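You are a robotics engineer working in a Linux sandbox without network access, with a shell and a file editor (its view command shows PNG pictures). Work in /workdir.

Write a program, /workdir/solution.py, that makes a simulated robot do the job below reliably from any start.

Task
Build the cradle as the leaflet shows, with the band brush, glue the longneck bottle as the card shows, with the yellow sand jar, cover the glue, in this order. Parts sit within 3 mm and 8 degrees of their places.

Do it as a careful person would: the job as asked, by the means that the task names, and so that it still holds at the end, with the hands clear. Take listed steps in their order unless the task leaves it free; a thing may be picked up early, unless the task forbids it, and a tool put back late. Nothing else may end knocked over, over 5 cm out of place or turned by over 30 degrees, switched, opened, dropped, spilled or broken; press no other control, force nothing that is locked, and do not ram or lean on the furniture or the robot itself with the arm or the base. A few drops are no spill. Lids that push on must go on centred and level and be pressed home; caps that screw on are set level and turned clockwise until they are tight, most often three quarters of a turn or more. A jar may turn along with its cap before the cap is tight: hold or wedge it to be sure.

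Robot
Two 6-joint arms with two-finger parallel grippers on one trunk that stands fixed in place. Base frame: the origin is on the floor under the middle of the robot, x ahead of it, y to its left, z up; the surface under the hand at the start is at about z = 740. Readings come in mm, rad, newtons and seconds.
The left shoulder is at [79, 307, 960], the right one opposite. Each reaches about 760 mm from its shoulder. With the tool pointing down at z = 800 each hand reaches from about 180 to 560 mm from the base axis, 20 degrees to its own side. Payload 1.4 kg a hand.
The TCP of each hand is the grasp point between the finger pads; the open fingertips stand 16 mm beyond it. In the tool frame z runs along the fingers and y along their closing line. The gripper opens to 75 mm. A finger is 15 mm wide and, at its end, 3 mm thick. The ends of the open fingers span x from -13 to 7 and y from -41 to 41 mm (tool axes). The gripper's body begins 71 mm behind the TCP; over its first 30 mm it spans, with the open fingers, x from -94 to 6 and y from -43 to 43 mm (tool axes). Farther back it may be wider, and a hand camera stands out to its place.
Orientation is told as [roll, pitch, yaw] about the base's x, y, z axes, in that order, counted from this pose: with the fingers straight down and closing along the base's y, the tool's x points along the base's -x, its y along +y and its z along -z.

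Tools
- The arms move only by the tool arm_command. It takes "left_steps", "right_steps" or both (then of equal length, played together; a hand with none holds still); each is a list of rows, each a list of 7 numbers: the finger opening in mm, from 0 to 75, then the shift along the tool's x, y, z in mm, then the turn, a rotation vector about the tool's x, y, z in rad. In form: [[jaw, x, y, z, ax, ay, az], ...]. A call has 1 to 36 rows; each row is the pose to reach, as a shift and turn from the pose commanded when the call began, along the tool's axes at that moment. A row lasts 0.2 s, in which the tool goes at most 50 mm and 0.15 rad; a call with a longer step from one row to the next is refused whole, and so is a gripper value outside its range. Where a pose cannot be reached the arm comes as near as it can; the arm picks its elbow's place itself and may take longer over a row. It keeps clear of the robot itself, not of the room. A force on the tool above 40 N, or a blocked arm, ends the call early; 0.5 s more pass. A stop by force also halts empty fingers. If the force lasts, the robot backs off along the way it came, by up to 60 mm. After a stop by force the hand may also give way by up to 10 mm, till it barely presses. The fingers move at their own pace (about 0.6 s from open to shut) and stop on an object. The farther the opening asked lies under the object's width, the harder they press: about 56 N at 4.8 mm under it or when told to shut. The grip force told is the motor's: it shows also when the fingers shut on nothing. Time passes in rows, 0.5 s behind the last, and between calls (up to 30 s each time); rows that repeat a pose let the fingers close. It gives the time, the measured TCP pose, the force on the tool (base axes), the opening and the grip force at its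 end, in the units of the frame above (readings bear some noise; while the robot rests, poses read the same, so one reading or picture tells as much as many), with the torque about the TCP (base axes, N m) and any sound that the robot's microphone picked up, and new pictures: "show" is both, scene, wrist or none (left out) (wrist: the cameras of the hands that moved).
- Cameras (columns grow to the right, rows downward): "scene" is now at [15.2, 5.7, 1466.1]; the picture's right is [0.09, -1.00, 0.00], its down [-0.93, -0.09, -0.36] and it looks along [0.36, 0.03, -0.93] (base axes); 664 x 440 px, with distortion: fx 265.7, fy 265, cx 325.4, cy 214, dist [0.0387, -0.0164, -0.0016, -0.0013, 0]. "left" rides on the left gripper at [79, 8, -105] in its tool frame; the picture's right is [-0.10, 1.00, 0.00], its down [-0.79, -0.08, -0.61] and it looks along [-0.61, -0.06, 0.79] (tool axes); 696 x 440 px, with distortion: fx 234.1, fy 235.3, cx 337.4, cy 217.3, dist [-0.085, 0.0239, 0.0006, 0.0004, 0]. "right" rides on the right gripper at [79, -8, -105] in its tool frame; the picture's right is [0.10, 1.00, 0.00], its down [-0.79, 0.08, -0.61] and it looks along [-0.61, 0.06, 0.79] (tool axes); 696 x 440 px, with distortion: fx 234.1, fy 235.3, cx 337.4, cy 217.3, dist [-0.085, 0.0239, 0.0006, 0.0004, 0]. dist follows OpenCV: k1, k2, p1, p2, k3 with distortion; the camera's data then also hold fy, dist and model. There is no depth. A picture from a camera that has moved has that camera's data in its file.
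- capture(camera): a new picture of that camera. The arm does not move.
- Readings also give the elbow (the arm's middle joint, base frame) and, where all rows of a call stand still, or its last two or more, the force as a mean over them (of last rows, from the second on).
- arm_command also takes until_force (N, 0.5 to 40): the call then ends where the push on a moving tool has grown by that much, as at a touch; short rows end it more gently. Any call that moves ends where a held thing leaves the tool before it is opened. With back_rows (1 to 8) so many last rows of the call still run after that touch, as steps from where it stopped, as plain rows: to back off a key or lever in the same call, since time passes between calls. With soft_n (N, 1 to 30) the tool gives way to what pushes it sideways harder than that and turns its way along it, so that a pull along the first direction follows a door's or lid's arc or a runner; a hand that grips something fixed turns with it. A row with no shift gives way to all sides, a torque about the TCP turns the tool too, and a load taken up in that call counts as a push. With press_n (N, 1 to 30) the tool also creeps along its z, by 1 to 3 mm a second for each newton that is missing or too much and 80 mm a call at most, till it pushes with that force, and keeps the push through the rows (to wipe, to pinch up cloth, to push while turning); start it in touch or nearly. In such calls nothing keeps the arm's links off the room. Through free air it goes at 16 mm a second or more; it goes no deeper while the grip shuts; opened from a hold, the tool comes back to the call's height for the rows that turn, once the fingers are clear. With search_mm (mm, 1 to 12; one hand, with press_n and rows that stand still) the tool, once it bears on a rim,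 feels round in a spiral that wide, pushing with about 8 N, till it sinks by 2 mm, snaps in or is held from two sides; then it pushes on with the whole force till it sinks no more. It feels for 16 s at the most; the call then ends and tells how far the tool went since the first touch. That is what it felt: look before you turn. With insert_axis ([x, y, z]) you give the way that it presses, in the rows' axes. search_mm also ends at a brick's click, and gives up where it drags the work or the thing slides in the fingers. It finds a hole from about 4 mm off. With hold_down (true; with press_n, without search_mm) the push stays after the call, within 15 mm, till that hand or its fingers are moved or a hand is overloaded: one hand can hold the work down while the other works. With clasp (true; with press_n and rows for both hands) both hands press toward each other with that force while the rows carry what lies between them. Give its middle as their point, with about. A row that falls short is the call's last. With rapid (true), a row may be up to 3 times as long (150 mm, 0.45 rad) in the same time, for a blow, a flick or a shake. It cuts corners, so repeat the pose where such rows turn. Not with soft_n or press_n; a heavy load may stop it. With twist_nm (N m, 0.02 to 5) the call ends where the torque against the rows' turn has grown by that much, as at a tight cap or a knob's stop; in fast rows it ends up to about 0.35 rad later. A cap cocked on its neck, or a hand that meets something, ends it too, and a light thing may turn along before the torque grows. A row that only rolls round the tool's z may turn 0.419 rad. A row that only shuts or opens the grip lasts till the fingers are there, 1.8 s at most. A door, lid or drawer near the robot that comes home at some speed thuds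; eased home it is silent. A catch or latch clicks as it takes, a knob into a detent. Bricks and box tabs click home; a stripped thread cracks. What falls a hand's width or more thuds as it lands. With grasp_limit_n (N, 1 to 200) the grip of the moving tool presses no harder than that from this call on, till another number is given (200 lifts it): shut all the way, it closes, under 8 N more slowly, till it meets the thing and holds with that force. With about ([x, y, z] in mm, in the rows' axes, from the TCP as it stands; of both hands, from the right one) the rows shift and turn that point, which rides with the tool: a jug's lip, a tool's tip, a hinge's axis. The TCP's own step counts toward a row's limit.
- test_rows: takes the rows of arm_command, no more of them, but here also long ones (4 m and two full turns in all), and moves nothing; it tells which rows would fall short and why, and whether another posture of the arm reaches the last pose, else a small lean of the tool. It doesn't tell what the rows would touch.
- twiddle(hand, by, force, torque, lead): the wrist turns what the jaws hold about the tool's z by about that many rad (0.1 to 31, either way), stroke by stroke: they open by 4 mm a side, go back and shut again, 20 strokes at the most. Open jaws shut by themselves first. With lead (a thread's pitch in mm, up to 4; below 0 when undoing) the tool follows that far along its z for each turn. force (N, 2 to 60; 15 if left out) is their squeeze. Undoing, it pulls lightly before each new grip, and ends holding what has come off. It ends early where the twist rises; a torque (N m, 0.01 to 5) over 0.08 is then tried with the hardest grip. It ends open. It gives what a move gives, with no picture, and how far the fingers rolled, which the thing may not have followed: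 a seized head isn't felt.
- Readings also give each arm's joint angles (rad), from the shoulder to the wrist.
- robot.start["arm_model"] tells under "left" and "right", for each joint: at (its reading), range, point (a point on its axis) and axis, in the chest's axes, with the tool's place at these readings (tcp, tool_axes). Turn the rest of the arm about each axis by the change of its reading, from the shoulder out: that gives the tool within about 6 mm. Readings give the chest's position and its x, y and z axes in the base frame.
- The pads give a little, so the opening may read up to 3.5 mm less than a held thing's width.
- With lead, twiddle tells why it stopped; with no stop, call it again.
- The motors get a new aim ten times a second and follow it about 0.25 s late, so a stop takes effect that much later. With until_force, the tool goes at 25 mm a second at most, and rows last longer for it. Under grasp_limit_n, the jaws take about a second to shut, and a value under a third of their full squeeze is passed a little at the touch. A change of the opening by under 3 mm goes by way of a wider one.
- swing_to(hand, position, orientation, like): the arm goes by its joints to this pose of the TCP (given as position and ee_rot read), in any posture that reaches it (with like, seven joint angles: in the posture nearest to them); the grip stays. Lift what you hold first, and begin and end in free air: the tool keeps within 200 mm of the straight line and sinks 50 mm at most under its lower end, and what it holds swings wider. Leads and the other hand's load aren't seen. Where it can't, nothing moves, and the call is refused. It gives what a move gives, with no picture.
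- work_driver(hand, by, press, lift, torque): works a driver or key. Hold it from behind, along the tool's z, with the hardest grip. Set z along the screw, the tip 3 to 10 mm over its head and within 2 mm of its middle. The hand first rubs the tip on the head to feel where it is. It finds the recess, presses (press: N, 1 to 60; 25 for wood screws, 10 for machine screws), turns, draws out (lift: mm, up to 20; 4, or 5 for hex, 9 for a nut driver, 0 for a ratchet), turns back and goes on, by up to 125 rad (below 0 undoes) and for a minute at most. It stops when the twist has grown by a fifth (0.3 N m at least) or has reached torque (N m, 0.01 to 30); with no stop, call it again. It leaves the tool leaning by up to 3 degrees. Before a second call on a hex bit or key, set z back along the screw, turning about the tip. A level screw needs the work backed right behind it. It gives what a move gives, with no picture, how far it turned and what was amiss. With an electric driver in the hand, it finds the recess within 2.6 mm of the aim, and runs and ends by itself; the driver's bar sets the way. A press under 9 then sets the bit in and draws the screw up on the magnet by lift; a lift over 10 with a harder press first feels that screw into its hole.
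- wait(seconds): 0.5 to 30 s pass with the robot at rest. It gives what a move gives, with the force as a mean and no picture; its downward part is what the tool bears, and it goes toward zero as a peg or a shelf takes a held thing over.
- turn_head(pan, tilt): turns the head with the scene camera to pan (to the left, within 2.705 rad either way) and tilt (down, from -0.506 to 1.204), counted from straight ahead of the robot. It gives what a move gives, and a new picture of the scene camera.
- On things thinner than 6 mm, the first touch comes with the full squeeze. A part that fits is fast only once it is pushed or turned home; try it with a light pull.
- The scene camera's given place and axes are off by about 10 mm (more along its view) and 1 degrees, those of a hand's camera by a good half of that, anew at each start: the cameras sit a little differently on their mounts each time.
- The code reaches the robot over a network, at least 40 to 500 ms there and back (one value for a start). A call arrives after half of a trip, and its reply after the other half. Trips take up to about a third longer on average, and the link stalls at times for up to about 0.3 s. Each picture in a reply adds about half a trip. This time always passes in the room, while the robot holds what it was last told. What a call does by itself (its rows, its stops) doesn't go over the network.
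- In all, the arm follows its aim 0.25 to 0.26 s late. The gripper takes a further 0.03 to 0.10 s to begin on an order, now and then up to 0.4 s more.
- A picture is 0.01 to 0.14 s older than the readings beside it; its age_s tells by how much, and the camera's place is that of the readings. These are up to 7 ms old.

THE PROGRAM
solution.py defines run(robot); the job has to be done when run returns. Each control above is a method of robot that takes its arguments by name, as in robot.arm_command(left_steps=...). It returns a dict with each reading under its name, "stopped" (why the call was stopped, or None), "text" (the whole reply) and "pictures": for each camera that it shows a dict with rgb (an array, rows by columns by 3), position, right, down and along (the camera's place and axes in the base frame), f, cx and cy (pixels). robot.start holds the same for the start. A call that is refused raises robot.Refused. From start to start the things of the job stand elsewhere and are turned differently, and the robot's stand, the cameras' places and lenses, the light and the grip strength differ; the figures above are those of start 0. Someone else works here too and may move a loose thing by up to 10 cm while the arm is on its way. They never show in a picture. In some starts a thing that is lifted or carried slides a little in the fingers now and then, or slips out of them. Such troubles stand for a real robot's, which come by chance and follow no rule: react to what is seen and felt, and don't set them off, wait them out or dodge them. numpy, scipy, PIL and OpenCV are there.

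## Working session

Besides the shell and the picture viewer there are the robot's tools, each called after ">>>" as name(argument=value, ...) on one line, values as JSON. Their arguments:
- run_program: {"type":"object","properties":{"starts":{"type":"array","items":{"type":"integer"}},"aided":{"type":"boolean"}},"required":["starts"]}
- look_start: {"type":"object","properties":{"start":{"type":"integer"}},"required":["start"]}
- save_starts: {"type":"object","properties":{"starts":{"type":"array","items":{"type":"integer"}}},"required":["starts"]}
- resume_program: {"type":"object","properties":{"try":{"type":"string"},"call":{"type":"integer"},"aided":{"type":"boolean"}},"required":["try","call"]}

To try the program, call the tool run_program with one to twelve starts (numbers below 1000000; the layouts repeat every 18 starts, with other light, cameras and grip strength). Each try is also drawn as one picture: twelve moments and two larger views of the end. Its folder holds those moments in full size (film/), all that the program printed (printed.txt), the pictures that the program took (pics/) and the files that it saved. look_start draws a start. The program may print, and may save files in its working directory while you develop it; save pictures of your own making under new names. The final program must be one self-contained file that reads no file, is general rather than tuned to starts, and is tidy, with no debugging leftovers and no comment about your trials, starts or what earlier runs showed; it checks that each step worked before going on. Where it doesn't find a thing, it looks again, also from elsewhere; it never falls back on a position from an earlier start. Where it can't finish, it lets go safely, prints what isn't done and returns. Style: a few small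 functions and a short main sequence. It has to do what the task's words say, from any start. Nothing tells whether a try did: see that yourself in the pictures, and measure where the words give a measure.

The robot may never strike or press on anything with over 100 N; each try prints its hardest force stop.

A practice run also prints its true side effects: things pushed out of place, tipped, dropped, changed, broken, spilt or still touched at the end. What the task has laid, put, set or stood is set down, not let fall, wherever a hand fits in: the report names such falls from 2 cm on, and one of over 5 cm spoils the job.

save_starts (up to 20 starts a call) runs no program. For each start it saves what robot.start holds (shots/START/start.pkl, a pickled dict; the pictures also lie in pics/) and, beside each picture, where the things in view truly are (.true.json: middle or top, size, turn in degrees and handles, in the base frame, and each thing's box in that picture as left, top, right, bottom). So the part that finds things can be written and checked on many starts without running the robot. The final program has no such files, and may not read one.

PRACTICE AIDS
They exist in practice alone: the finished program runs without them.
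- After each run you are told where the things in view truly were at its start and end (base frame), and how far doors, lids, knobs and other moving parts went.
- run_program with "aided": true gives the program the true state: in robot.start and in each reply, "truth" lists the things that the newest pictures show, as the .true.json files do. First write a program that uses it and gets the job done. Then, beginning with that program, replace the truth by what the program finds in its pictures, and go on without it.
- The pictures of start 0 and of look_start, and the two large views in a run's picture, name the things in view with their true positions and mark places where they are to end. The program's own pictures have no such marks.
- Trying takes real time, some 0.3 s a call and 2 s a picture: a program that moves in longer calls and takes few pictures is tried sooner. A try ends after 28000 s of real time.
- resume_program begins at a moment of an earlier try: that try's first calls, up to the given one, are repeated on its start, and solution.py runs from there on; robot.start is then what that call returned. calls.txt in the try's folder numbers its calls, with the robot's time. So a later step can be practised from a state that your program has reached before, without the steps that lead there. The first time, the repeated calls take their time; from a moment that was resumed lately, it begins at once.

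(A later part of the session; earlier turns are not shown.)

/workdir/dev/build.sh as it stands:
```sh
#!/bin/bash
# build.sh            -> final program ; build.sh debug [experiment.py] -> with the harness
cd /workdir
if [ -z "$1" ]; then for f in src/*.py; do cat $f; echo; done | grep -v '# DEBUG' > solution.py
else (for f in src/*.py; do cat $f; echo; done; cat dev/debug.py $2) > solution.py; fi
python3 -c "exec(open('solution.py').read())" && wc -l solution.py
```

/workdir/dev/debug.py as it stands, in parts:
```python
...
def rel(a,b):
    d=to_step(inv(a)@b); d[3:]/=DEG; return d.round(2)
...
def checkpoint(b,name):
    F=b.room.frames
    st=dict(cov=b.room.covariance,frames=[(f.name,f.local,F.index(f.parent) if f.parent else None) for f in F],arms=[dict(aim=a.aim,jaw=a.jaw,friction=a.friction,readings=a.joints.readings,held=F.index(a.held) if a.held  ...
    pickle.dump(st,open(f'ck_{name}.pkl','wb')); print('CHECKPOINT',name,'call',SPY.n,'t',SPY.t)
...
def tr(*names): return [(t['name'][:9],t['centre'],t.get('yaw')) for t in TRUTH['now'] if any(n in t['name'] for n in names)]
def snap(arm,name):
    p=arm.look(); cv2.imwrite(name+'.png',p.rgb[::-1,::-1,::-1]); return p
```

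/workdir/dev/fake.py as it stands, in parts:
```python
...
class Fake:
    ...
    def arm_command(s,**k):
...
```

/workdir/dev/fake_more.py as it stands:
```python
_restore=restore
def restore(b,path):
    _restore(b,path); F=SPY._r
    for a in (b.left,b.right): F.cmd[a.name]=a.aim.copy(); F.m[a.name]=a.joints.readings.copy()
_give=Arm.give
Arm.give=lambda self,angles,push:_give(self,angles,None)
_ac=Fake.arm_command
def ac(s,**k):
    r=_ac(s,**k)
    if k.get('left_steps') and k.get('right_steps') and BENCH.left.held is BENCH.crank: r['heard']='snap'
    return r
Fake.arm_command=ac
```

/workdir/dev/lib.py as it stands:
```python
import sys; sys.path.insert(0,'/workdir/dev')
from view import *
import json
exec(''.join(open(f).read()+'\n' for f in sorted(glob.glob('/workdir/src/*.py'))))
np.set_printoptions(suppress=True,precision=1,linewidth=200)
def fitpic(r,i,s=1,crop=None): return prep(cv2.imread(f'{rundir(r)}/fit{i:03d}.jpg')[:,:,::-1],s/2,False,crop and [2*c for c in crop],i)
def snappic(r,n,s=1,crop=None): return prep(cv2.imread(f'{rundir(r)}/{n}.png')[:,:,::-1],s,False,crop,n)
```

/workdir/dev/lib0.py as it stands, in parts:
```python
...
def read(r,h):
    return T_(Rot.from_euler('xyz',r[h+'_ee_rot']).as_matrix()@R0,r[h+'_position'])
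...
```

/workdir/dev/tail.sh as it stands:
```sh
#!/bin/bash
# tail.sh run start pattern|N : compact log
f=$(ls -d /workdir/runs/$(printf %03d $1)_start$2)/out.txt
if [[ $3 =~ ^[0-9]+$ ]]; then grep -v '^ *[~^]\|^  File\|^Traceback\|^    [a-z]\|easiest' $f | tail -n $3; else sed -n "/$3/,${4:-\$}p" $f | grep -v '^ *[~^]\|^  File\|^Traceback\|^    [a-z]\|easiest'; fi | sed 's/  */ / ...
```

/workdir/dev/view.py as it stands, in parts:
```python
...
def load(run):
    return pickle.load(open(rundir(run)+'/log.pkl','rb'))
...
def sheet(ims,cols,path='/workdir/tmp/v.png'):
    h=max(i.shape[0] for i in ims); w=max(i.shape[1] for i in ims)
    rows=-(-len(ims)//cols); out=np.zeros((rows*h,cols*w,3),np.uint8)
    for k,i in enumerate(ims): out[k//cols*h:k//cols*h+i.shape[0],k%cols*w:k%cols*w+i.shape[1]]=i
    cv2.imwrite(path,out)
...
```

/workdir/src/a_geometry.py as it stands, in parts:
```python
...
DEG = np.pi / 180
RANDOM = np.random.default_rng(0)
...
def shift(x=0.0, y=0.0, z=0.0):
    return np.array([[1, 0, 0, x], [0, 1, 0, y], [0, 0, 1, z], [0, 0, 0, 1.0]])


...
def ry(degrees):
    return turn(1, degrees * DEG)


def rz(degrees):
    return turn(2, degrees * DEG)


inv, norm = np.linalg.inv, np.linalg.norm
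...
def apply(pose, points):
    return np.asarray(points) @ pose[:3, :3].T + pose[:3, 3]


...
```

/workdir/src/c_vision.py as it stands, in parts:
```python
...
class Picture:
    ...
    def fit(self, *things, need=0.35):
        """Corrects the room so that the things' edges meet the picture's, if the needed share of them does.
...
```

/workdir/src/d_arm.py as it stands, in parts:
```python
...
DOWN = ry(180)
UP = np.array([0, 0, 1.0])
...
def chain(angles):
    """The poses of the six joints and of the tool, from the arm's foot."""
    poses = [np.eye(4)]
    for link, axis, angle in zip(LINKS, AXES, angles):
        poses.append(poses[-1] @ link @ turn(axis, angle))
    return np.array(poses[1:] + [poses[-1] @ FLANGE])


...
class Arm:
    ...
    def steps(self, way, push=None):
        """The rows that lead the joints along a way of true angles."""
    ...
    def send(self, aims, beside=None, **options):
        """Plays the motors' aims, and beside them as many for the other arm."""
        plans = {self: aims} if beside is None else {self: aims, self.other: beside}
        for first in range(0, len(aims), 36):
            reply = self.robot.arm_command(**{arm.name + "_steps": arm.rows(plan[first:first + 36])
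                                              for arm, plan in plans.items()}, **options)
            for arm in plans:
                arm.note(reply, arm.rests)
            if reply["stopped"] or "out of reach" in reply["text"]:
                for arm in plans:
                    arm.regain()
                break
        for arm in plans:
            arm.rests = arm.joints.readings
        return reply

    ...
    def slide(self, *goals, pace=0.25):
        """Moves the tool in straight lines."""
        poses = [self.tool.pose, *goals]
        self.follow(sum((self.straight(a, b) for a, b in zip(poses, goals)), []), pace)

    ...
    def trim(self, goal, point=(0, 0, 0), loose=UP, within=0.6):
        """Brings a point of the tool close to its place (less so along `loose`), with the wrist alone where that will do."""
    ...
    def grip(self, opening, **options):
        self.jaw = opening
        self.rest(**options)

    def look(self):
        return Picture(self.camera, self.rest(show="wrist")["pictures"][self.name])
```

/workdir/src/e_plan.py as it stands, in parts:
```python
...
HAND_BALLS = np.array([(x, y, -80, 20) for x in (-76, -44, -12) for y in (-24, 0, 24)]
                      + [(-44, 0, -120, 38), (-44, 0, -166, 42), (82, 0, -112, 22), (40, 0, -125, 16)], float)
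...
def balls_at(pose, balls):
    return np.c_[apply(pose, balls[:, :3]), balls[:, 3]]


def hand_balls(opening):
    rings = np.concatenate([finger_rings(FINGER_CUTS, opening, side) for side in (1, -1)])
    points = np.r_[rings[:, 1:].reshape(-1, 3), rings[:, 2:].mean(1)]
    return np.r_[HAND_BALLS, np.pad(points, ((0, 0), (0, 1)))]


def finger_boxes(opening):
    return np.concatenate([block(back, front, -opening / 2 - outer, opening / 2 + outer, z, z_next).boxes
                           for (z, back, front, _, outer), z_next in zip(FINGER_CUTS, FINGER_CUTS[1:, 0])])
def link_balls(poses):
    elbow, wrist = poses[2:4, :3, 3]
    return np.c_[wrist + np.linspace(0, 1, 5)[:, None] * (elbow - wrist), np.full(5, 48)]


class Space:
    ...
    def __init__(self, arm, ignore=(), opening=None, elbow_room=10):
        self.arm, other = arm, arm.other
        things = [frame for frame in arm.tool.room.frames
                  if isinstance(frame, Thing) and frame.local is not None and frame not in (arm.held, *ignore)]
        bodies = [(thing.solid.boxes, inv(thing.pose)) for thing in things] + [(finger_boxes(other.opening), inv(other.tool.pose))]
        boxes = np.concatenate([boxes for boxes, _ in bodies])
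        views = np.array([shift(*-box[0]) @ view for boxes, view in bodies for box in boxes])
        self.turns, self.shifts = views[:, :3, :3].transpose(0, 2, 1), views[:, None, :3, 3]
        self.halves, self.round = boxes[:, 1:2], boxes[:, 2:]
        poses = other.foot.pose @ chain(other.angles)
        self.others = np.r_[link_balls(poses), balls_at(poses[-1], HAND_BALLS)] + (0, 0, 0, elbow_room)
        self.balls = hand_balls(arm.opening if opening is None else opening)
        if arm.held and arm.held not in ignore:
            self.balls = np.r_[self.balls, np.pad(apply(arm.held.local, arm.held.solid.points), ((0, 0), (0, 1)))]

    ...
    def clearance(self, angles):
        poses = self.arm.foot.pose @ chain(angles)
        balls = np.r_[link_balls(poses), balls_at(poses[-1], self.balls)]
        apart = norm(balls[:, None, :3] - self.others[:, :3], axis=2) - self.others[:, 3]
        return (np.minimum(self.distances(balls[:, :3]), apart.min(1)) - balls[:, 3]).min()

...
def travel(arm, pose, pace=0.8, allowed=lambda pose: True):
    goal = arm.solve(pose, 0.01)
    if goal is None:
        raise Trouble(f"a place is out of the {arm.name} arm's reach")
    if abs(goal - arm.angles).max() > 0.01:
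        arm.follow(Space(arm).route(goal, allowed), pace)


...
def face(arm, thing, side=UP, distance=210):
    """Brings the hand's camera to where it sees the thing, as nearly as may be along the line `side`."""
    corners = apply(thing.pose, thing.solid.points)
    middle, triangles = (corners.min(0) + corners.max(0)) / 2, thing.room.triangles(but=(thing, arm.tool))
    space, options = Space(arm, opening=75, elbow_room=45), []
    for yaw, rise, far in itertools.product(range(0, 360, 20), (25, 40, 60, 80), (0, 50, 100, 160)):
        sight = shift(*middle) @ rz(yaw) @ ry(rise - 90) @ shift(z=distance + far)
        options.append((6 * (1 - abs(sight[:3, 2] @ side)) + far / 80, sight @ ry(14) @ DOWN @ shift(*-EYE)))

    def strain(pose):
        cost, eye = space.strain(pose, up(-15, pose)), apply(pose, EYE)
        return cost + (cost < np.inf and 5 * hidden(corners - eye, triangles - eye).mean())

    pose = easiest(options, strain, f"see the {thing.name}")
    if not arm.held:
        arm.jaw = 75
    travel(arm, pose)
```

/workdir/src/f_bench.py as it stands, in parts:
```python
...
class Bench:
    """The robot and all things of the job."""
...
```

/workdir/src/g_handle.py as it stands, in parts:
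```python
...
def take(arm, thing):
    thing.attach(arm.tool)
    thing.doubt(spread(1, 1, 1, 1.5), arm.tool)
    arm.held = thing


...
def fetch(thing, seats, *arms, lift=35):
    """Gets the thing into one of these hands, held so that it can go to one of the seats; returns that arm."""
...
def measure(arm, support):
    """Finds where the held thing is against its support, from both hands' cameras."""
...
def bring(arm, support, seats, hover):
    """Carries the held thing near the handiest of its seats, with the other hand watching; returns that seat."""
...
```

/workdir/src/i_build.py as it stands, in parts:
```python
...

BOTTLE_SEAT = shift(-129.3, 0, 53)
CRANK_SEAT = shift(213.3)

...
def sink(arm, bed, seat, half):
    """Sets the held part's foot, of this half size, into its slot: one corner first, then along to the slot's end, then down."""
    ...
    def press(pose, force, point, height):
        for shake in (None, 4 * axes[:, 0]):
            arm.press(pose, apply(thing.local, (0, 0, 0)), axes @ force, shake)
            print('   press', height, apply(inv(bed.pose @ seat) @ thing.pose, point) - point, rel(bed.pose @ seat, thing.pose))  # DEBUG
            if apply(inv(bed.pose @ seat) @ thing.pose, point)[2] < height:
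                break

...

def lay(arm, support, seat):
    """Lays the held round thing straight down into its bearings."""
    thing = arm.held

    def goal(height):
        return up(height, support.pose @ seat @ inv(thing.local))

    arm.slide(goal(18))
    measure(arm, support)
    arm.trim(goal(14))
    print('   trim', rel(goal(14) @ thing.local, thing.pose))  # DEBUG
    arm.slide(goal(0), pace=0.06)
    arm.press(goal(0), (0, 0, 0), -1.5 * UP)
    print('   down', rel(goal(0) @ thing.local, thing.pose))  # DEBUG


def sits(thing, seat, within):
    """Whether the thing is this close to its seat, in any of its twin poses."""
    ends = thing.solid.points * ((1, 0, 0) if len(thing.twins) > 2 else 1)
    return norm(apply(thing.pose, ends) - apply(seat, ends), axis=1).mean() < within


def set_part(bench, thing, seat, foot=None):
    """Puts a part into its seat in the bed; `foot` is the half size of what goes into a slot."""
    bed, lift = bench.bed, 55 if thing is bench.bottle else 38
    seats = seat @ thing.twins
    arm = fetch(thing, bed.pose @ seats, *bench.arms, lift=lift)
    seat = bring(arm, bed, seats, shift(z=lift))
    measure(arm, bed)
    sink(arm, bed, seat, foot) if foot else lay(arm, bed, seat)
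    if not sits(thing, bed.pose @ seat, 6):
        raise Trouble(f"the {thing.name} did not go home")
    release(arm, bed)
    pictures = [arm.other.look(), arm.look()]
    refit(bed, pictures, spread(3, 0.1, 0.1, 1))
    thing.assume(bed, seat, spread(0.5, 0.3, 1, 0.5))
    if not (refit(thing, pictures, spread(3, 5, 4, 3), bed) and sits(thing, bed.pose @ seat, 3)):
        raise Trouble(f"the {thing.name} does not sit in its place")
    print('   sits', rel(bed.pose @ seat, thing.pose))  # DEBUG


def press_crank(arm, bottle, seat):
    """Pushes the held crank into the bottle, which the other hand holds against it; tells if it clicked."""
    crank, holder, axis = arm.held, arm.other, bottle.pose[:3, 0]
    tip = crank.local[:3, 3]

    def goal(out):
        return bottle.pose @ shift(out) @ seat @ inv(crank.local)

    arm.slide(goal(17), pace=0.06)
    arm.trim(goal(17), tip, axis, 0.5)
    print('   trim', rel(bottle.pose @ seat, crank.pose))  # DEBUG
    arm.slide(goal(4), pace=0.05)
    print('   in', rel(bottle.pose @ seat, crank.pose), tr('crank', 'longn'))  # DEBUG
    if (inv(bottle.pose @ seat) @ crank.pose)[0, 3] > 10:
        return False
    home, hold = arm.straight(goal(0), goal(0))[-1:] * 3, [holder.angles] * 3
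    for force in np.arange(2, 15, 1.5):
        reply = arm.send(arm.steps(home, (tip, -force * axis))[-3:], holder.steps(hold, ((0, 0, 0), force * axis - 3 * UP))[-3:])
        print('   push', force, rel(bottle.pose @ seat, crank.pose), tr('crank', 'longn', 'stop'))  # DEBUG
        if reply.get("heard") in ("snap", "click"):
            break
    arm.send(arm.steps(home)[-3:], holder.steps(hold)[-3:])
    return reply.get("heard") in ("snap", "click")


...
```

View /workdir/tmp/v.png

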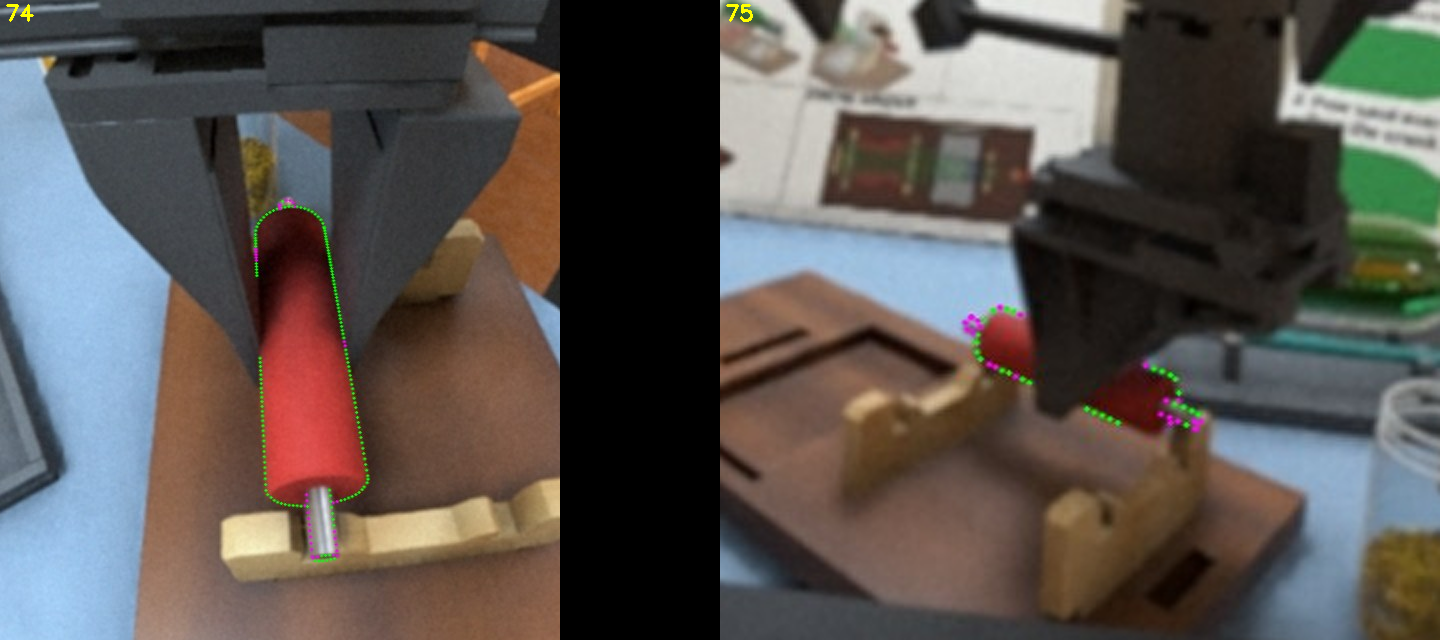

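```bash
cd /workdir && python3 - <<'E'
exec(open('/workdir/dev/lib.py').read())
names=['link%d'%i for i in range(5)]+['body']*9+['wr1','wr2','cam','rod']+['fing']*200
for run in ('13:17','13:5','13:23','13:19','11:23','11:5','10:41'):
    L=load(run); aim={}; best={}
    for r in L:
        if 'aims' not in r or (r['args'].get('left_steps') and r['args'].get('right_steps')): continue
        aim[r['hand']]=r['aims'][-1]
        if len(aim)<2: continue
        B=[]
        for h,side in(('left',1),('right',-1)):
            P=shift(60,300*side,900)@chain(aim[h]); B.append(np.r_[link_balls(P),balls_at(P[-1],hand_balls(r[h+'_gripper_width']))])
        D=norm(B[0][:,None,:3]-B[1][:,:3],axis=2)-B[0][:,3:]-B[1][:,3]
        hit=r['call']=='swing_to'; cur={}
        for i,j in zip(*np.where(D<(70 if hit else 50))):
            k=names[i]+'-'+names[j]; cur[k]=min(cur.get(k,99),round(D[i,j]))
        if hit: print(run,r['n'],'HIT',cur)
        else:
            for k,v in cur.items():
                if v<best.get(k,(99,))[0]: best[k]=(v,r['n'])
    print(run,best)
E
```

```text
13:17 145 HIT {'link0-body': 50, 'body-fing': 47, 'wr1-fing': 58, 'wr2-body': 55, 'wr2-fing': 57, 'cam-fing': 44, 'rod-fing': 43, 'fing-fing': 64}
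13:17 149 HIT {'link0-body': 49, 'body-fing': 47, 'wr1-fing': 57, 'wr2-body': 56, 'wr2-fing': 56, 'cam-fing': 42, 'rod-fing': 42, 'fing-fing': 66}
13:17 151 HIT {'link0-body': 48, 'body-fing': 47, 'wr1-fing': 57, 'wr2-body': 56, 'wr2-fing': 56, 'cam-fing': 42, 'rod-fing': 41, 'fing-fing': 66}
13:17 153 HIT {'link0-body': 48, 'link0-fing': 70, 'body-fing': 47, 'wr1-fing': 57, 'wr2-body': 56, 'wr2-fing': 56, 'cam-fing': 42, 'rod-fing': 41, 'fing-fing': 66}
13:17 155 HIT {'link0-body': 43, 'link0-fing': 62, 'body-fing': 47, 'wr1-fing': 52, 'wr2-body': 59, 'wr2-fing': 52, 'cam-fing': 38, 'rod-fing': 37}
13:17 157 HIT {'link0-body': 34, 'link0-wr1': 66, 'link0-fing': 55, 'body-fing': 32, 'wr1-fing': 37, 'wr2-body': 46, 'wr2-fing': 40, 'cam-fing': 37, 'rod-fing': 25, 'fing-fing': 52}
13:17 159 HIT {'link0-body': 34, 'link0-wr1': 66, 'link0-fing': 55, 'body-fing': 36, 'wr1-fing': 41, 'wr2-body': 48, 'wr2-fing': 42, 'cam-fing': 40, 'rod-fing': 29, 'fing-fing': 55}
13:17 {'body-fing': (50, 141), 'cam-fing': (45, 141), 'rod-fing': (50, 161)}
13:5 {'fing-body': (38, 292), 'fing-fing': (11, 296), 'body-fing': (46, 296), 'cam-body': (27, 326), 'cam-wr1': (42, 326)}
13:23 {'fing-body': (38, 288), 'fing-fing': (9, 296), 'body-fing': (47, 292), 'cam-body': (26, 325), 'cam-wr1': (42, 325)}
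13:19 92 HIT {'link2-body': 48, 'link2-fing': 56, 'link3-body': 49, 'link3-fing': 56}
13:19 {'link2-body': (48, 93), 'link3-body': (49, 93), 'link0-body': (27, 94), 'link0-fing': (37, 94)}
11:23 99 HIT {'link3-body': 62}
11:23 108 HIT {'link1-body': 68, 'link1-fing': 53, 'link2-body': 57, 'link2-fing': 51}
11:23 {'link1-body': (42, 101), 'link1-fing': (42, 101), 'link2-body': (41, 101), 'link2-fing': (43, 101)}
11:5 {}
10:41 {}
```

```bash
cd /workdir && dev/tail.sh 13 23 "CHECKPOINT bottle" "/CHECKPOINT laid/"; python3 - <<'E'
exec(open('/workdir/dev/lib.py').read())
for r in load('13:23')[258:278]: print(r['n'],r.get('caller',[''])[-2:],[t['centre'] for t in r.get('truth') or [] if t['name'] in('end stop','longneck bottle')]) if r['args'].get('show') or r['n']>266 else 0
E
```

```text
CHECKPOINT bottle call 247 t 535.9
 fit234 [249] bottle+bottle tray 3 0.78 [1.8 2.8 2.1 0.3 -0.2 -0.2] T [-3.3 3.7 -0.8]
 fit235 [249] bottle 1 0.79 [-0.1 -0.1 0.6 0.1 0.1 0 ] T [-3 3.7 -1.1]
 fit236 [251] bottle 1 0.79 [-1.4 0.7 0.1 -0.1 -0.1 0 ] T [-3.3 3.2 -1.1]
 fit237 [253] bottle 1 0.76 [0 -0.1 -0.9 0 -0.1 0 ] T [-3.3 3.1 -1.1]
 fit238 [260] bed 1 0.97 [0.1 1.5 -0.5 0.1 -0.1 -0.2] T [-4.2 2 0 ]
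 fit239 [260] bed 1 0.84 [0.4 -1.4 1.4 -0.1 0.1 0.2] T [-4.5 2 0 ]
 fit240 [260] bottle 1 0.71 [0.5 -0.9 1.2 0 0.3 0.2] T [-3.2 0.8 -0.8]
 fit241 [260] bottle 1 0.52 [0.7 0.3 -0.6 0.1 -0.3 -0.1] T [-3.4 0.2 -0.8]
 fit242 [260] bottle 1 0.61 [0.3 -0.8 -1.5 0.1 -1.2 0.2] T [-3.1 0.8 -1 ]
 fit243 [260] bottle 1 0.50 [0.6 0 0.9 -0.4 0.4 0.2] T [-3.2 0.5 -0.9]
 fit244 [260] bottle 1 0.44 [1.5 -2.3 8.8 0.1 2.2 0.2] T [-4.3 0.4 -4.7]
 fit245 [260] bottle 1 0.44 [-1.9 -2 -2.6 -0.1 -0.6 0.7] T [-4.4 1.3 -4.1]
 fit246 [263] bed 1 0.98 [0 -0.1 0.2 0 0 0.2] T [-4.4 2.1 0 ]
 fit247 [263] bed 1 0.81 [0.1 -0.8 0.8 -0.1 0 0 ] T [-4.5 2.2 0 ]
 fit248 [263] bottle 1 0.75 [-0.1 0.3 0.1 0 0.1 -0.2] T [-4.3 2.2 -0.7]
 fit249 [263] bottle 1 0.52 [0.9 0.4 -0.2 0.1 0.1 0 ] T [-4.4 1.5 -0.5]
 fit250 [263] bottle 1 0.69 [-0.4 0.2 -1.9 0 -1.1 -0.1] T [-4 2.5 -0.9]
 fit251 [263] bottle 1 0.45 [1.2 0.1 0.6 -0.3 0.5 0.2] T [-4.4 1.6 -0.6]
 fit252 [263] bottle 1 0.52 [1.1 1.1 0.3 0 0.6 -0.5] T [-4.9 1.3 0.1]
 fit253 [263] bottle 1 0.73 [-1.3 -0.5 0 0.5 -0.3 0.2] T [-4.4 1.5 -0.3]
 trim [-0.11 -0.01 1.02 -0.01 0.11 -0.05]
 down [0.11 -0.62 0.14 -0.2 0 -0.11]
 fit254 [273] bed 1 0.80 [-0.3 0.7 -0.6 0.1 0 0 ] T [-4.2 2.3 0 ]
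 fit255 [273] bed 1 0.94 [0.2 1.4 -0.7 0 -0.1 0.1] T [-4.1 2.2 0 ]
 fit256 [273] bottle 1 0.61 [0 0.3 0.6 -0.1 0.2 0.1] T [-4.2 0.7 0 ]
 fit257 [273] bottle 1 0.75 [0.1 -0.7 -0.1 0.1 -0.2 0 ] T [-4.4 0.9 -0.3]
 fit258 [273] bottle 1 0.45 [1.3 -3.3 -3.4 3.2 0.3 -0.3] T [-9 2.3 3.4]
 fit259 [273] bottle 1 0.75 [0 2.8 2.9 -2.4 -0.4 0.4] T [-5.8 0.4 0.4]
 fit260 [273] bottle 1 0.66 [0 -0.2 0 0.1 -0.2 0 ] T [-4.7 1.1 -0.5]
 fit261 [273] bottle 1 0.58 [0 0.2 0.1 -0.9 0.1 0.1] T [-4.5 0.9 -0.3]
 sits [-0.03 -0.14 0.25 -0.25 -0.02 0.08]
CHECKPOINT laid call 275 t 595.6
259 ['look', 'rest'] [[307.0, -89.0, 789.0], [379.0, 10.0, 863.0]]
260 ['look', 'rest'] [[307.0, -89.0, 789.0], [379.0, 10.0, 863.0]]
262 ['look', 'rest'] [[307.0, -89.0, 789.0], [375.0, 13.0, 827.0]]
263 ['look', 'rest'] [[307.0, -89.0, 789.0], [375.0, 13.0, 827.0]]
267 ['slide', 'follow'] [[307.0, -89.0, 789.0], [375.0, 12.0, 811.0]]
268 ['lay', 'press'] [[307.0, -89.0, 789.0], [374.0, 10.0, 809.0]]
269 ['let_go', 'follow'] [[307.0, -89.0, 789.0], [374.0, 10.0, 809.0]]
270 ['release', 'let_go'] [[307.0, -89.0, 789.0], [374.0, 10.0, 809.0]]
271 ['slide', 'follow'] [[307.0, -90.0, 789.0], [374.0, 10.0, 809.0]]
272 ['look', 'rest'] [[307.0, -90.0, 789.0], [374.0, 10.0, 809.0]]
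273 ['look', 'rest'] [[307.0, -90.0, 789.0], [374.0, 10.0, 809.0]]
274 ['travel', 'follow'] [[307.0, -90.0, 789.0], [374.0, 10.0, 809.0]]
275 ['travel', 'follow'] [[307.0, -90.0, 789.0], [374.0, 10.0, 809.0]]
276 ['travel', 'follow'] [[307.0, -90.0, 789.0], [374.0, 10.0, 809.0]]
277 ['look', 'rest'] [[307.0, -90.0, 789.0], [374.0, 10.0, 809.0]]
```

```bash
cd /workdir && python3 - <<'E'
p='src/e_plan.py'; s=open(p).read()
s=s.replace('''        self.others = np.r_[link_balls(poses), balls_at(poses[-1], HAND_BALLS)] + (0, 0, 0, elbow_room)
''','''        self.others = np.r_[link_balls(poses), balls_at(poses[-1], HAND_BALLS)]
''')
s=s.replace('''((0, 0), (0, 1)))]

    def distances''','''((0, 0), (0, 1)))]
        self.margins = np.full((5 + len(self.balls), len(self.others)), elbow_room)
        self.margins[:5] = self.margins[:, :5] = 60

    def distances''')
s=s.replace("axis=2) - self.others[:, 3]","axis=2) - self.others[:, 3] - self.margins")
s=s.replace("elbow_room=45), []","elbow_room=65), []").replace("+ far / 80, sight","+ far / 80 + RANDOM.random() / 2, sight")
open(p,'w').write(s)
p='src/d_arm.py'; s=open(p).read()
s=s.replace('''        plans = {self: aims} if beside is None else {self: aims, self.other: beside}
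        for first in range(0, len(aims), 36):
            reply = self.robot.arm_command(**{arm.name + "_steps": arm.rows(plan[first:first + 36])
''','''        plans = {self: aims} if beside is None else {self: aims, self.other: beside}
        rows = np.arange(max(map(len, plans.values())))
        for part in np.split(rows, rows[36::36]):
            reply = self.robot.arm_command(**{arm.name + "_steps": arm.rows(np.take(plan, part, 0, mode="clip"))
''').replace("and beside them as many for the other arm","and beside them those for the other arm")
open(p,'w').write(s)
p='src/i_build.py'; s=open(p).read()
s=s.replace("(tip, -force * axis))[-3:]","(tip, -force * axis))").replace("force * axis - 3 * UP))[-3:]","(force + 1) * axis - 3 * UP))").replace("arm.steps(home)[-3:], holder.steps(hold)[-3:]","arm.steps(home), holder.steps(hold)")
old=s[s.index("def lay("):s.index("def sits(")]
s=s.replace(old,'''def lay(arm, bed, seat, way):
    """Lays the held round thing into its bearings, by way of these offsets along the bed's axes."""
    thing, middle = arm.held, seat[:3, 3]

    def goal(offset=np.eye(4)):
        return bed.pose @ shift(*middle) @ offset @ shift(*-middle) @ seat @ inv(thing.local)

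    arm.slide(goal(way[0]))
    measure(arm, bed)
    arm.trim(goal(way[0]))
    arm.slide(*map(goal, way[1:]), pace=0.06)
    arm.trim(goal(way[-1]))
    print('   trim', rel(goal(way[-1]) @ thing.local, thing.pose))  # DEBUG
    arm.slide(goal(), pace=0.06)
    if (inv(bed.pose) @ thing.pose)[2, 3] > middle[2] + 3:
        arm.press(goal(), (0, 0, 0), -1.5 * UP)
    print('   down', rel(goal() @ thing.local, thing.pose))  # DEBUG


''')
s=s.replace('''def set_part(bench, thing, seat, foot=None):
    """Puts a part into its seat in the bed; `foot` is the half size of what goes into a slot."""''','''def set_part(bench, thing, seat, put, how):
    """Puts a part into its seat in the bed and checks that it sits."""''')
s=s.replace("    sink(arm, bed, seat, foot) if foot else lay(arm, bed, seat)\n","    put(arm, bed, seat, how)\n")
s=s.replace("bring(arm, bed, seats, shift(z=lift))","bring(arm, bed, seats, shift(4, 0, lift))")
s=s.replace('''BOTTLE_SEAT = shift(-129.3, 0, 53)
''','''ROLLER_WAY = [shift(z=27), shift(-4, 0, 27) @ ry(6), shift(-4, 0, 19) @ ry(6), shift(1, 0, 19) @ ry(6), shift(1, 0, 15), shift(z=15)]
BOTTLE_WAY = [shift(4, 0, 22), shift(4, 0, 8), shift(2, 0, 6)]
BOTTLE_SEAT = shift(-128.6, 0, 53)
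''')
open(p,'w').write(s)
E
cat > dev/e6.py <<'E'
def experiment(robot):
    b=Bench(robot); L=b.left; R=b.right; bed=b.bed
    restore(b,'/workdir/runs/013_start23/ck_built.pkl')
    th=b.crank
    def knob():
        k=apply(inv(bed.pose)@b.crank.pose,(61,27.2,0))-(0,0,53); return k,np.arctan2(k[1],k[2])/DEG
    def true_angle():
        c=[t['centre'] for t in TRUTH['now'] if t['name']=='crank cork']
        if c: k=(np.array(c[0])-(383,24,809))@rz(56)[:3,:3]; return k.round(1),round(np.arctan2(k[1],k[2])/DEG)
    k,a0=knob(); print('knob',k,a0,true_angle())
    pose=lambda a,ry_=27.2,rz_=27.2: bed.pose@shift(k[0]+4,ry_*np.sin(a*DEG),53+rz_*np.cos(a*DEG))@ry(35)@DOWN
    L.jaw=32; travel(L,pose(a0)@shift(z=-50)); L.look().fit(th,bed); k,a0=knob(); print('knob',k,a0,true_angle())
    L.slide(pose(a0)); L.look().fit(th,bed); L.trim(pose(a0)); L.grip(17)
    a=a0
    for i in range(8):
        b_=round(a/90+1)*90
        L.slide(*[pose(x,32,29) for x in np.linspace(a,b_,10)[1:]],pace=.2); a=b_
        snap(L,f'turn{i}'); print('turn',a,true_angle(),tr('longneck','fork'))
    checkpoint(b,'caged')
    th=b.brush; jar=b.glue_jar
    def upright(p,yaw,lean): return shift(*p)@rz(yaw)@ry(lean)@ry(-90)@shift(91.5)
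    dip=lambda h: upright(jar.place+(0,0,h),0,15)
    fetch(th,[dip(130)],R); print('in hand',rel(np.eye(4),th.local),R.opening); R.look().fit(th)
    travel(R,dip(120)@inv(th.local)); p=snap(R,'dip0'); p.fit(jar,need=.3); p.fit(th,need=.3)
    for i,h in enumerate((80,70,60)):
        R.slide(dip(h)@inv(th.local)); snap(R,f'dip{2*i+1}'); R.slide(dip(110)@inv(th.local)); snap(R,f'dip{2*i+2}')
    checkpoint(b,'dipped')
    spot=lambda x,h: upright(apply(bed.pose,(x,0,53+16.5+h)),40,15)@inv(th.local)
    travel(R,spot(35,25)); R.look().fit(bed); tip=apply(th.local,(-91.5,0,0))
    checkpoint(b,'over')
    for i,h in enumerate((6,3,0,-2,-4)):
        R.slide(spot(35,h)); R.trim(spot(35,h),tip); snap(R,f'touchR{i}'); snap(L,f'touchL{i}'); print(h,apply(inv(bed.pose)@R.tool.pose,tip)-(0,0,69.5),R.reply['right_wrist_force'],tr('band b'))
    checkpoint(b,'touch')
    for i in range(4):
        L.slide(*[pose(x,32,29) for x in np.linspace(a,a+90,10)[1:]],pace=.2); a+=90
        snap(L,f'paintL{i}'); snap(R,f'paintR{i}'); print('turn',a,true_angle())
    R.slide(spot(38,30)); snap(L,'endL'); snap(R,'endR')
E
dev/build.sh debug dev/e6.py && python3 dev/fake.py 5 | cut -c1-150 | tail -n 20
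```

```text
1325 solution.py
######## layout 5
knob [141.61  13.24  22.46] 30.51486921055088 (array([-387.9, -227.9,  -58. ]), -104)
Traceback (most recent call last):
  File "<string>", line 1283, in run
  File "<string>", line 1300, in experiment
  File "<string>", line 789, in travel
Trouble: a place is out of the left arm's reach
END calls 0 t 0.0 cpu 1
```

```bash
cd /workdir && sed -i 's/@ry(35)@DOWN/@ry(25)@DOWN/' dev/e6.py && dev/build.sh debug dev/e6.py && python3 dev/fake.py 5 | cut -c1-150 | grep -v "^turn" | tail -n 20
```

```text
1325 solution.py
######## layout 5
knob [141.61  13.24  22.46] 30.51486921055088 (array([-387.9, -227.9,  -58. ]), -104)
knob [141.61  13.24  22.46] 30.51486921055088 (array([-387.9, -227.9,  -58. ]), -104)
CHECKPOINT caged call 23 t 38.25000000000001
  easiest pick the brush up 4.02
  easiest grip the brush 4.02
  easiest come near the brush -6.87
  easiest grip the brush 4.02
in hand [ -5.35  -0.17  -0.38   0.06 155.07  -0.03] 7.6
CHECKPOINT dipped call 46 t 76.50000000000006
CHECKPOINT over call 48 t 80.60000000000007
6 [34.64  0.13  4.23] [0, 0, 0] [('band brus', [470.0, -213.0, 765.0], 90.0)]
3 [35.15  0.03  3.33] [0, 0, 0] [('band brus', [470.0, -213.0, 765.0], 90.0)]
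0 [34.67  0.05 -1.41] [0, 0, 0] [('band brus', [470.0, -213.0, 765.0], 90.0)]
-2 [35.04 -0.03 -1.96] [0, 0, 0] [('band brus', [470.0, -213.0, 765.0], 90.0)]
-4 [34.72 -0.01 -5.12] [0, 0, 0] [('band brus', [470.0, -213.0, 765.0], 90.0)]
CHECKPOINT touch call 63 t 95.6500000000001
END calls 78 t 117.50000000000013 cpu 2
```

>>> resume_program(try="013_start23", call=332, aided=true)

```text
start 23: the program ran to its end; ended at 855 s after 91 calls; force stops 0; side effects: none; picture: runs/014_start23/film.png
truly, at the start (base frame, mm): cradle bed middle [387.0, 42.0, 748.0], turned 87.0 degrees; roller cheek middle [489.0, 447.0, 767.0], turned -87.0 degrees; roller cheek middle [491.0, 392.0, 767.0], turned -87.0 degrees; rubber roller middle [311.0, 406.0, 762.0], turned -48.0 degrees; rubber roller middle [365.0, 409.0, 762.0], turned -48.0 degrees; end stop middle [494.0, 337.0, 789.0], turned -87.0 degrees; neck fork middle [497.0, 277.0, 780.0], turned -87.0 degrees; catch pan middle [349.0, 278.0, 757.0], turned -87.0 degrees; sand guard middle [413.0, 411.0, 794.0], turned -87.0 degrees; longneck bottle middle [543.0, -253.0, 779.0], turned 106.0 degrees; crank cork middle [355.0, -425.0, 751.0], turned 106.0 degrees; band brush middle [470.0, -212.0, 765.0], turned 90.0 degrees; yellow sand jar middle [387.0, -175.0, 779.0], turned 75.0 degrees; glue jar middle [315.0, -280.0, 787.0], turned 110.0 degrees; cradle parts tray middle [418.0, 349.0, 761.0], turned -87.0 degrees; bottle and brush tray middle [515.0, -255.0, 761.0], turned -90.0 degrees
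truly, at the end (base frame, mm): cradle bed middle [383.0, 24.0, 748.0], turned 56.0 degrees; roller cheek middle [318.0, -74.0, 767.0], turned -124.0 degrees; roller cheek middle [369.0, 4.0, 767.0], turned -124.0 degrees; rubber roller middle [323.0, -22.0, 776.0], turned 147.0 degrees; end stop middle [306.0, -92.0, 789.0], turned -124.0 degrees; neck fork middle [433.0, 98.0, 780.0], turned -124.0 degrees; catch pan middle [407.0, 59.0, 757.0], turned -124.0 degrees; sand guard middle [353.0, 95.0, 794.0], turned 56.0 degrees; longneck bottle middle [372.0, 8.0, 809.0], turned -33.0 degrees; crank cork middle [439.0, 128.0, 802.0], turned 147.0 degrees; band brush middle [421.0, 69.0, 944.0], turned -141.0 degrees; yellow sand jar middle [387.0, -175.0, 779.0], turned 75.0 degrees; cradle parts tray middle [418.0, 349.0, 761.0], turned -87.0 degrees; bottle cradle leaflet middle [757.0, 84.0, 873.0], turned -75.0 degrees; bottle and brush tray middle [514.0, -255.0, 761.0], turned -89.0 degrees; glue jar middle [315.0, -280.0, 787.0], turned 110.0 degrees
```

```bash
cd /workdir; dev/tail.sh 14 23 100; python3 - <<'E'
exec(open('/workdir/dev/lib.py').read())
r='14:23'
sheet([snappic(r,n,.62) for n in('turn1','turn3','dip0','dip3','dip6','touchR0','touchL0','paintR3','endL')],3)
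E
```

```text
knob [141.61 13.24 22.46] 30.51486921055088 (array([117.3, 6.7, 10 ]), 34)
 fit1 [2] crank+bed 2 0.85 [-0.8 0.7 -0.6 1.7 -0.7 0.1] T [-3.5 3 0.7]
knob [140.86 12.73 22.84] 29.145889491511717 (array([117.3, 6.7, 10 ]), 34)
 fit2 [4] crank+bed 2 0.86 [0.5 0.8 -0.6 0.1 0.3 0.1] T [-3.5 2.9 0.4]
turn 90 (array([117 , 16.2, 12 ]), 53) [('neck fork', [430, 100, 783], -124), ('longneck ', [370, 9, 810], 148)]
turn 180 (array([117., 9., 9.]), 45) [('neck fork', [433, 98, 780], -124), ('longneck ', [372, 7, 809], 147)]
turn 270 (array([117., 9., 9.]), 45) [('neck fork', [433, 98, 780], -124), ('longneck ', [372, 7, 809], 146)]
turn 360 (array([117., 9., 9.]), 45) [('neck fork', [433, 98, 780], -124), ('longneck ', [372, 7, 809], 147)]
turn 450 (array([115.8, 32.2, 3 ]), 85) [('neck fork', [425, 103, 788], -123), ('longneck ', [367, 12, 812], -25)]
turn 540 (array([117.2, 13.9, -1 ]), 94) [('neck fork', [433, 98, 780], -124), ('longneck ', [372, 8, 809], -34)]
turn 630 (array([117.2, 13.9, -1 ]), 94) [('neck fork', [433, 98, 780], -124), ('longneck ', [372, 8, 809], -34)]
turn 720 (array([117.2, 13.9, -1 ]), 94) [('neck fork', [433, 98, 780], -124), ('longneck ', [372, 8, 809], -34)]
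CHECKPOINT caged call 24 t 751.8
 fit3 [26] brush+bottle tray 2 0.85 [-0.1 -0.7 -0.1 0 0 0 ] T [-2.2 3.7 -0.2]
 fit4 [26] brush 1 0.84 [0 0 0 0 0 0.] T [-2.2 3.7 -0.2]
 fit5 [28] brush 1 0.86 [0.2 0.5 -0.2 0 -0.1 0 ] T [-2.3 3.8 -0.2]
 fit6 [30] brush 1 0.76 [0.4 0.7 -0.1 0 0 0 ] T [-2.4 3.9 -0.2]
in hand [-5.79 1.03 -1.08 0.05 154.49 0.28] 6.8
 fit7 [36] brush 1 0.78 [0.2 -0.8 -0.9 -0.1 0 -0.2] T [-1.8 4.3 1.4]
 fit8 [38] glue jar 1 0.71 [-4.3 -4.6 0.2 0 0 0.1] T [-6.5 4.1 0 ]
 fit9 [38] brush 1 0.70 [0.1 0 -0.4 -0.1 0.3 0 ] T [-4.4 3.6 -1.7]
CHECKPOINT dipped call 50 t 797.8
 fit10 [52] bed 1 0.91 [0.4 -1 0.4 -0.1 0 -0.1] T [-2.5 2.2 0 ]
CHECKPOINT over call 52 t 802.1
6 [35.05 -0.34 6.78] [0, -0.1, -0.2] [('band brus', [419, 66, 920], -141)]
3 [35.97 -0.24 3.7 ] [1.2, -0.3, 1.3] [('band brus', [419, 67, 917], -141)]
0 [35.55 -0.15 1.49] [-0.5, -0.1, 0.8] [('band brus', [419, 67, 915], -141)]
-2 [36.65 -0.46 0.12] [0.2, 0, 0.3] [('band brus', [420, 67, 914], -141)]
-4 [37.96 -0.76 -0.55] [-0.6, -0.8, 0.5] [('band brus', [421, 68, 914], -141)]
CHECKPOINT touch call 76 t 829.5
turn 810 (array([117 , 16.2, -4 ]), 104)
turn 900 (array([117.5, 11.7, -7 ]), 121)
turn 990 (array([117.5, 11.7, -7 ]), 121)
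turn 1080 (array([117.5, 11.7, -7 ]), 121)
END calls 91 t 854.3 cpu 5
```

View /workdir/tmp/v.png

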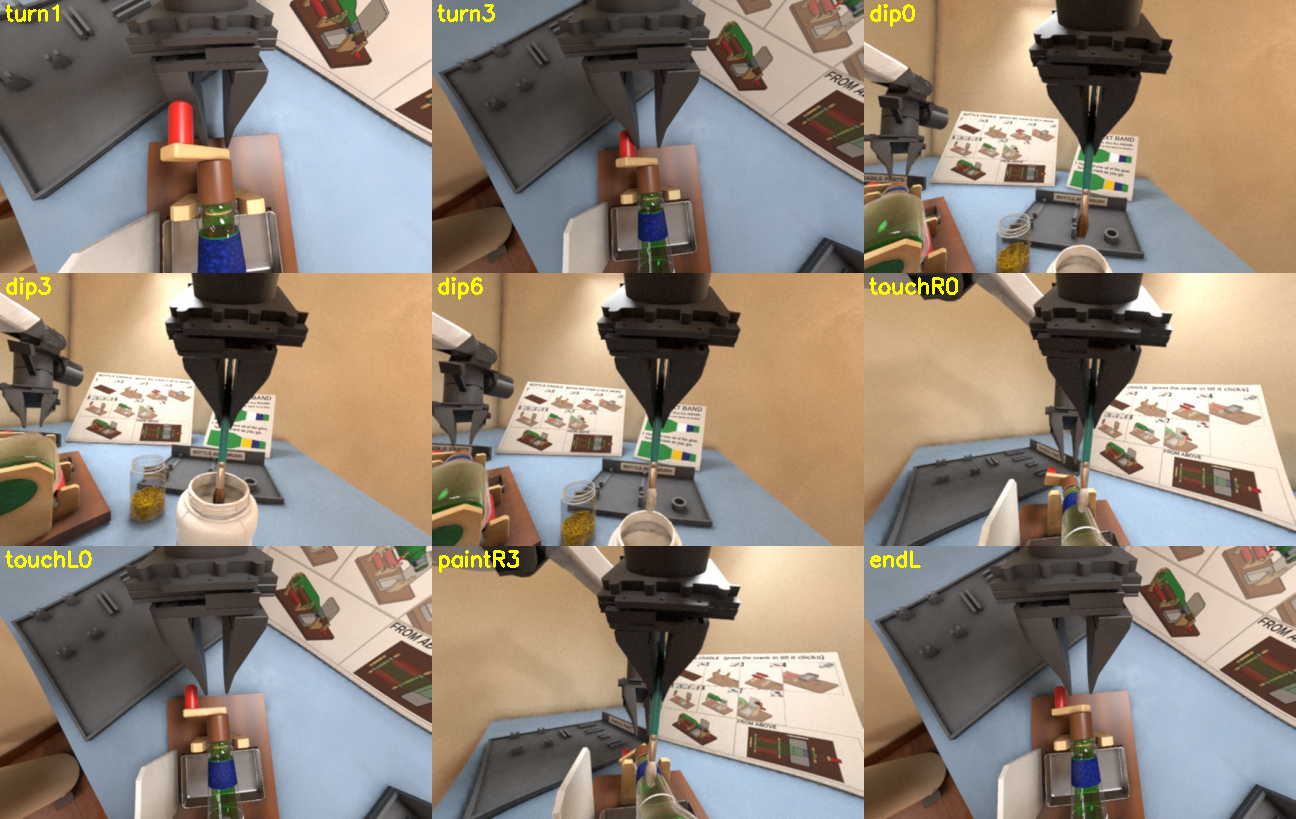

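```bash
cd /workdir
python3 - <<'E'
exec(open('/workdir/dev/lib.py').read())
r='14:23'
sheet([snappic(r,n,2.5,(305,290,415,420)) for n in('dip2','dip4','dip5','dip6','touchR0','touchR2','touchR4','paintR3')]+[snappic(r,'endR',2.5,(310,310,420,440)),snappic(r,'endL',2.5,(305,310,415,440))],5)
E
```

```text
(no output)
```

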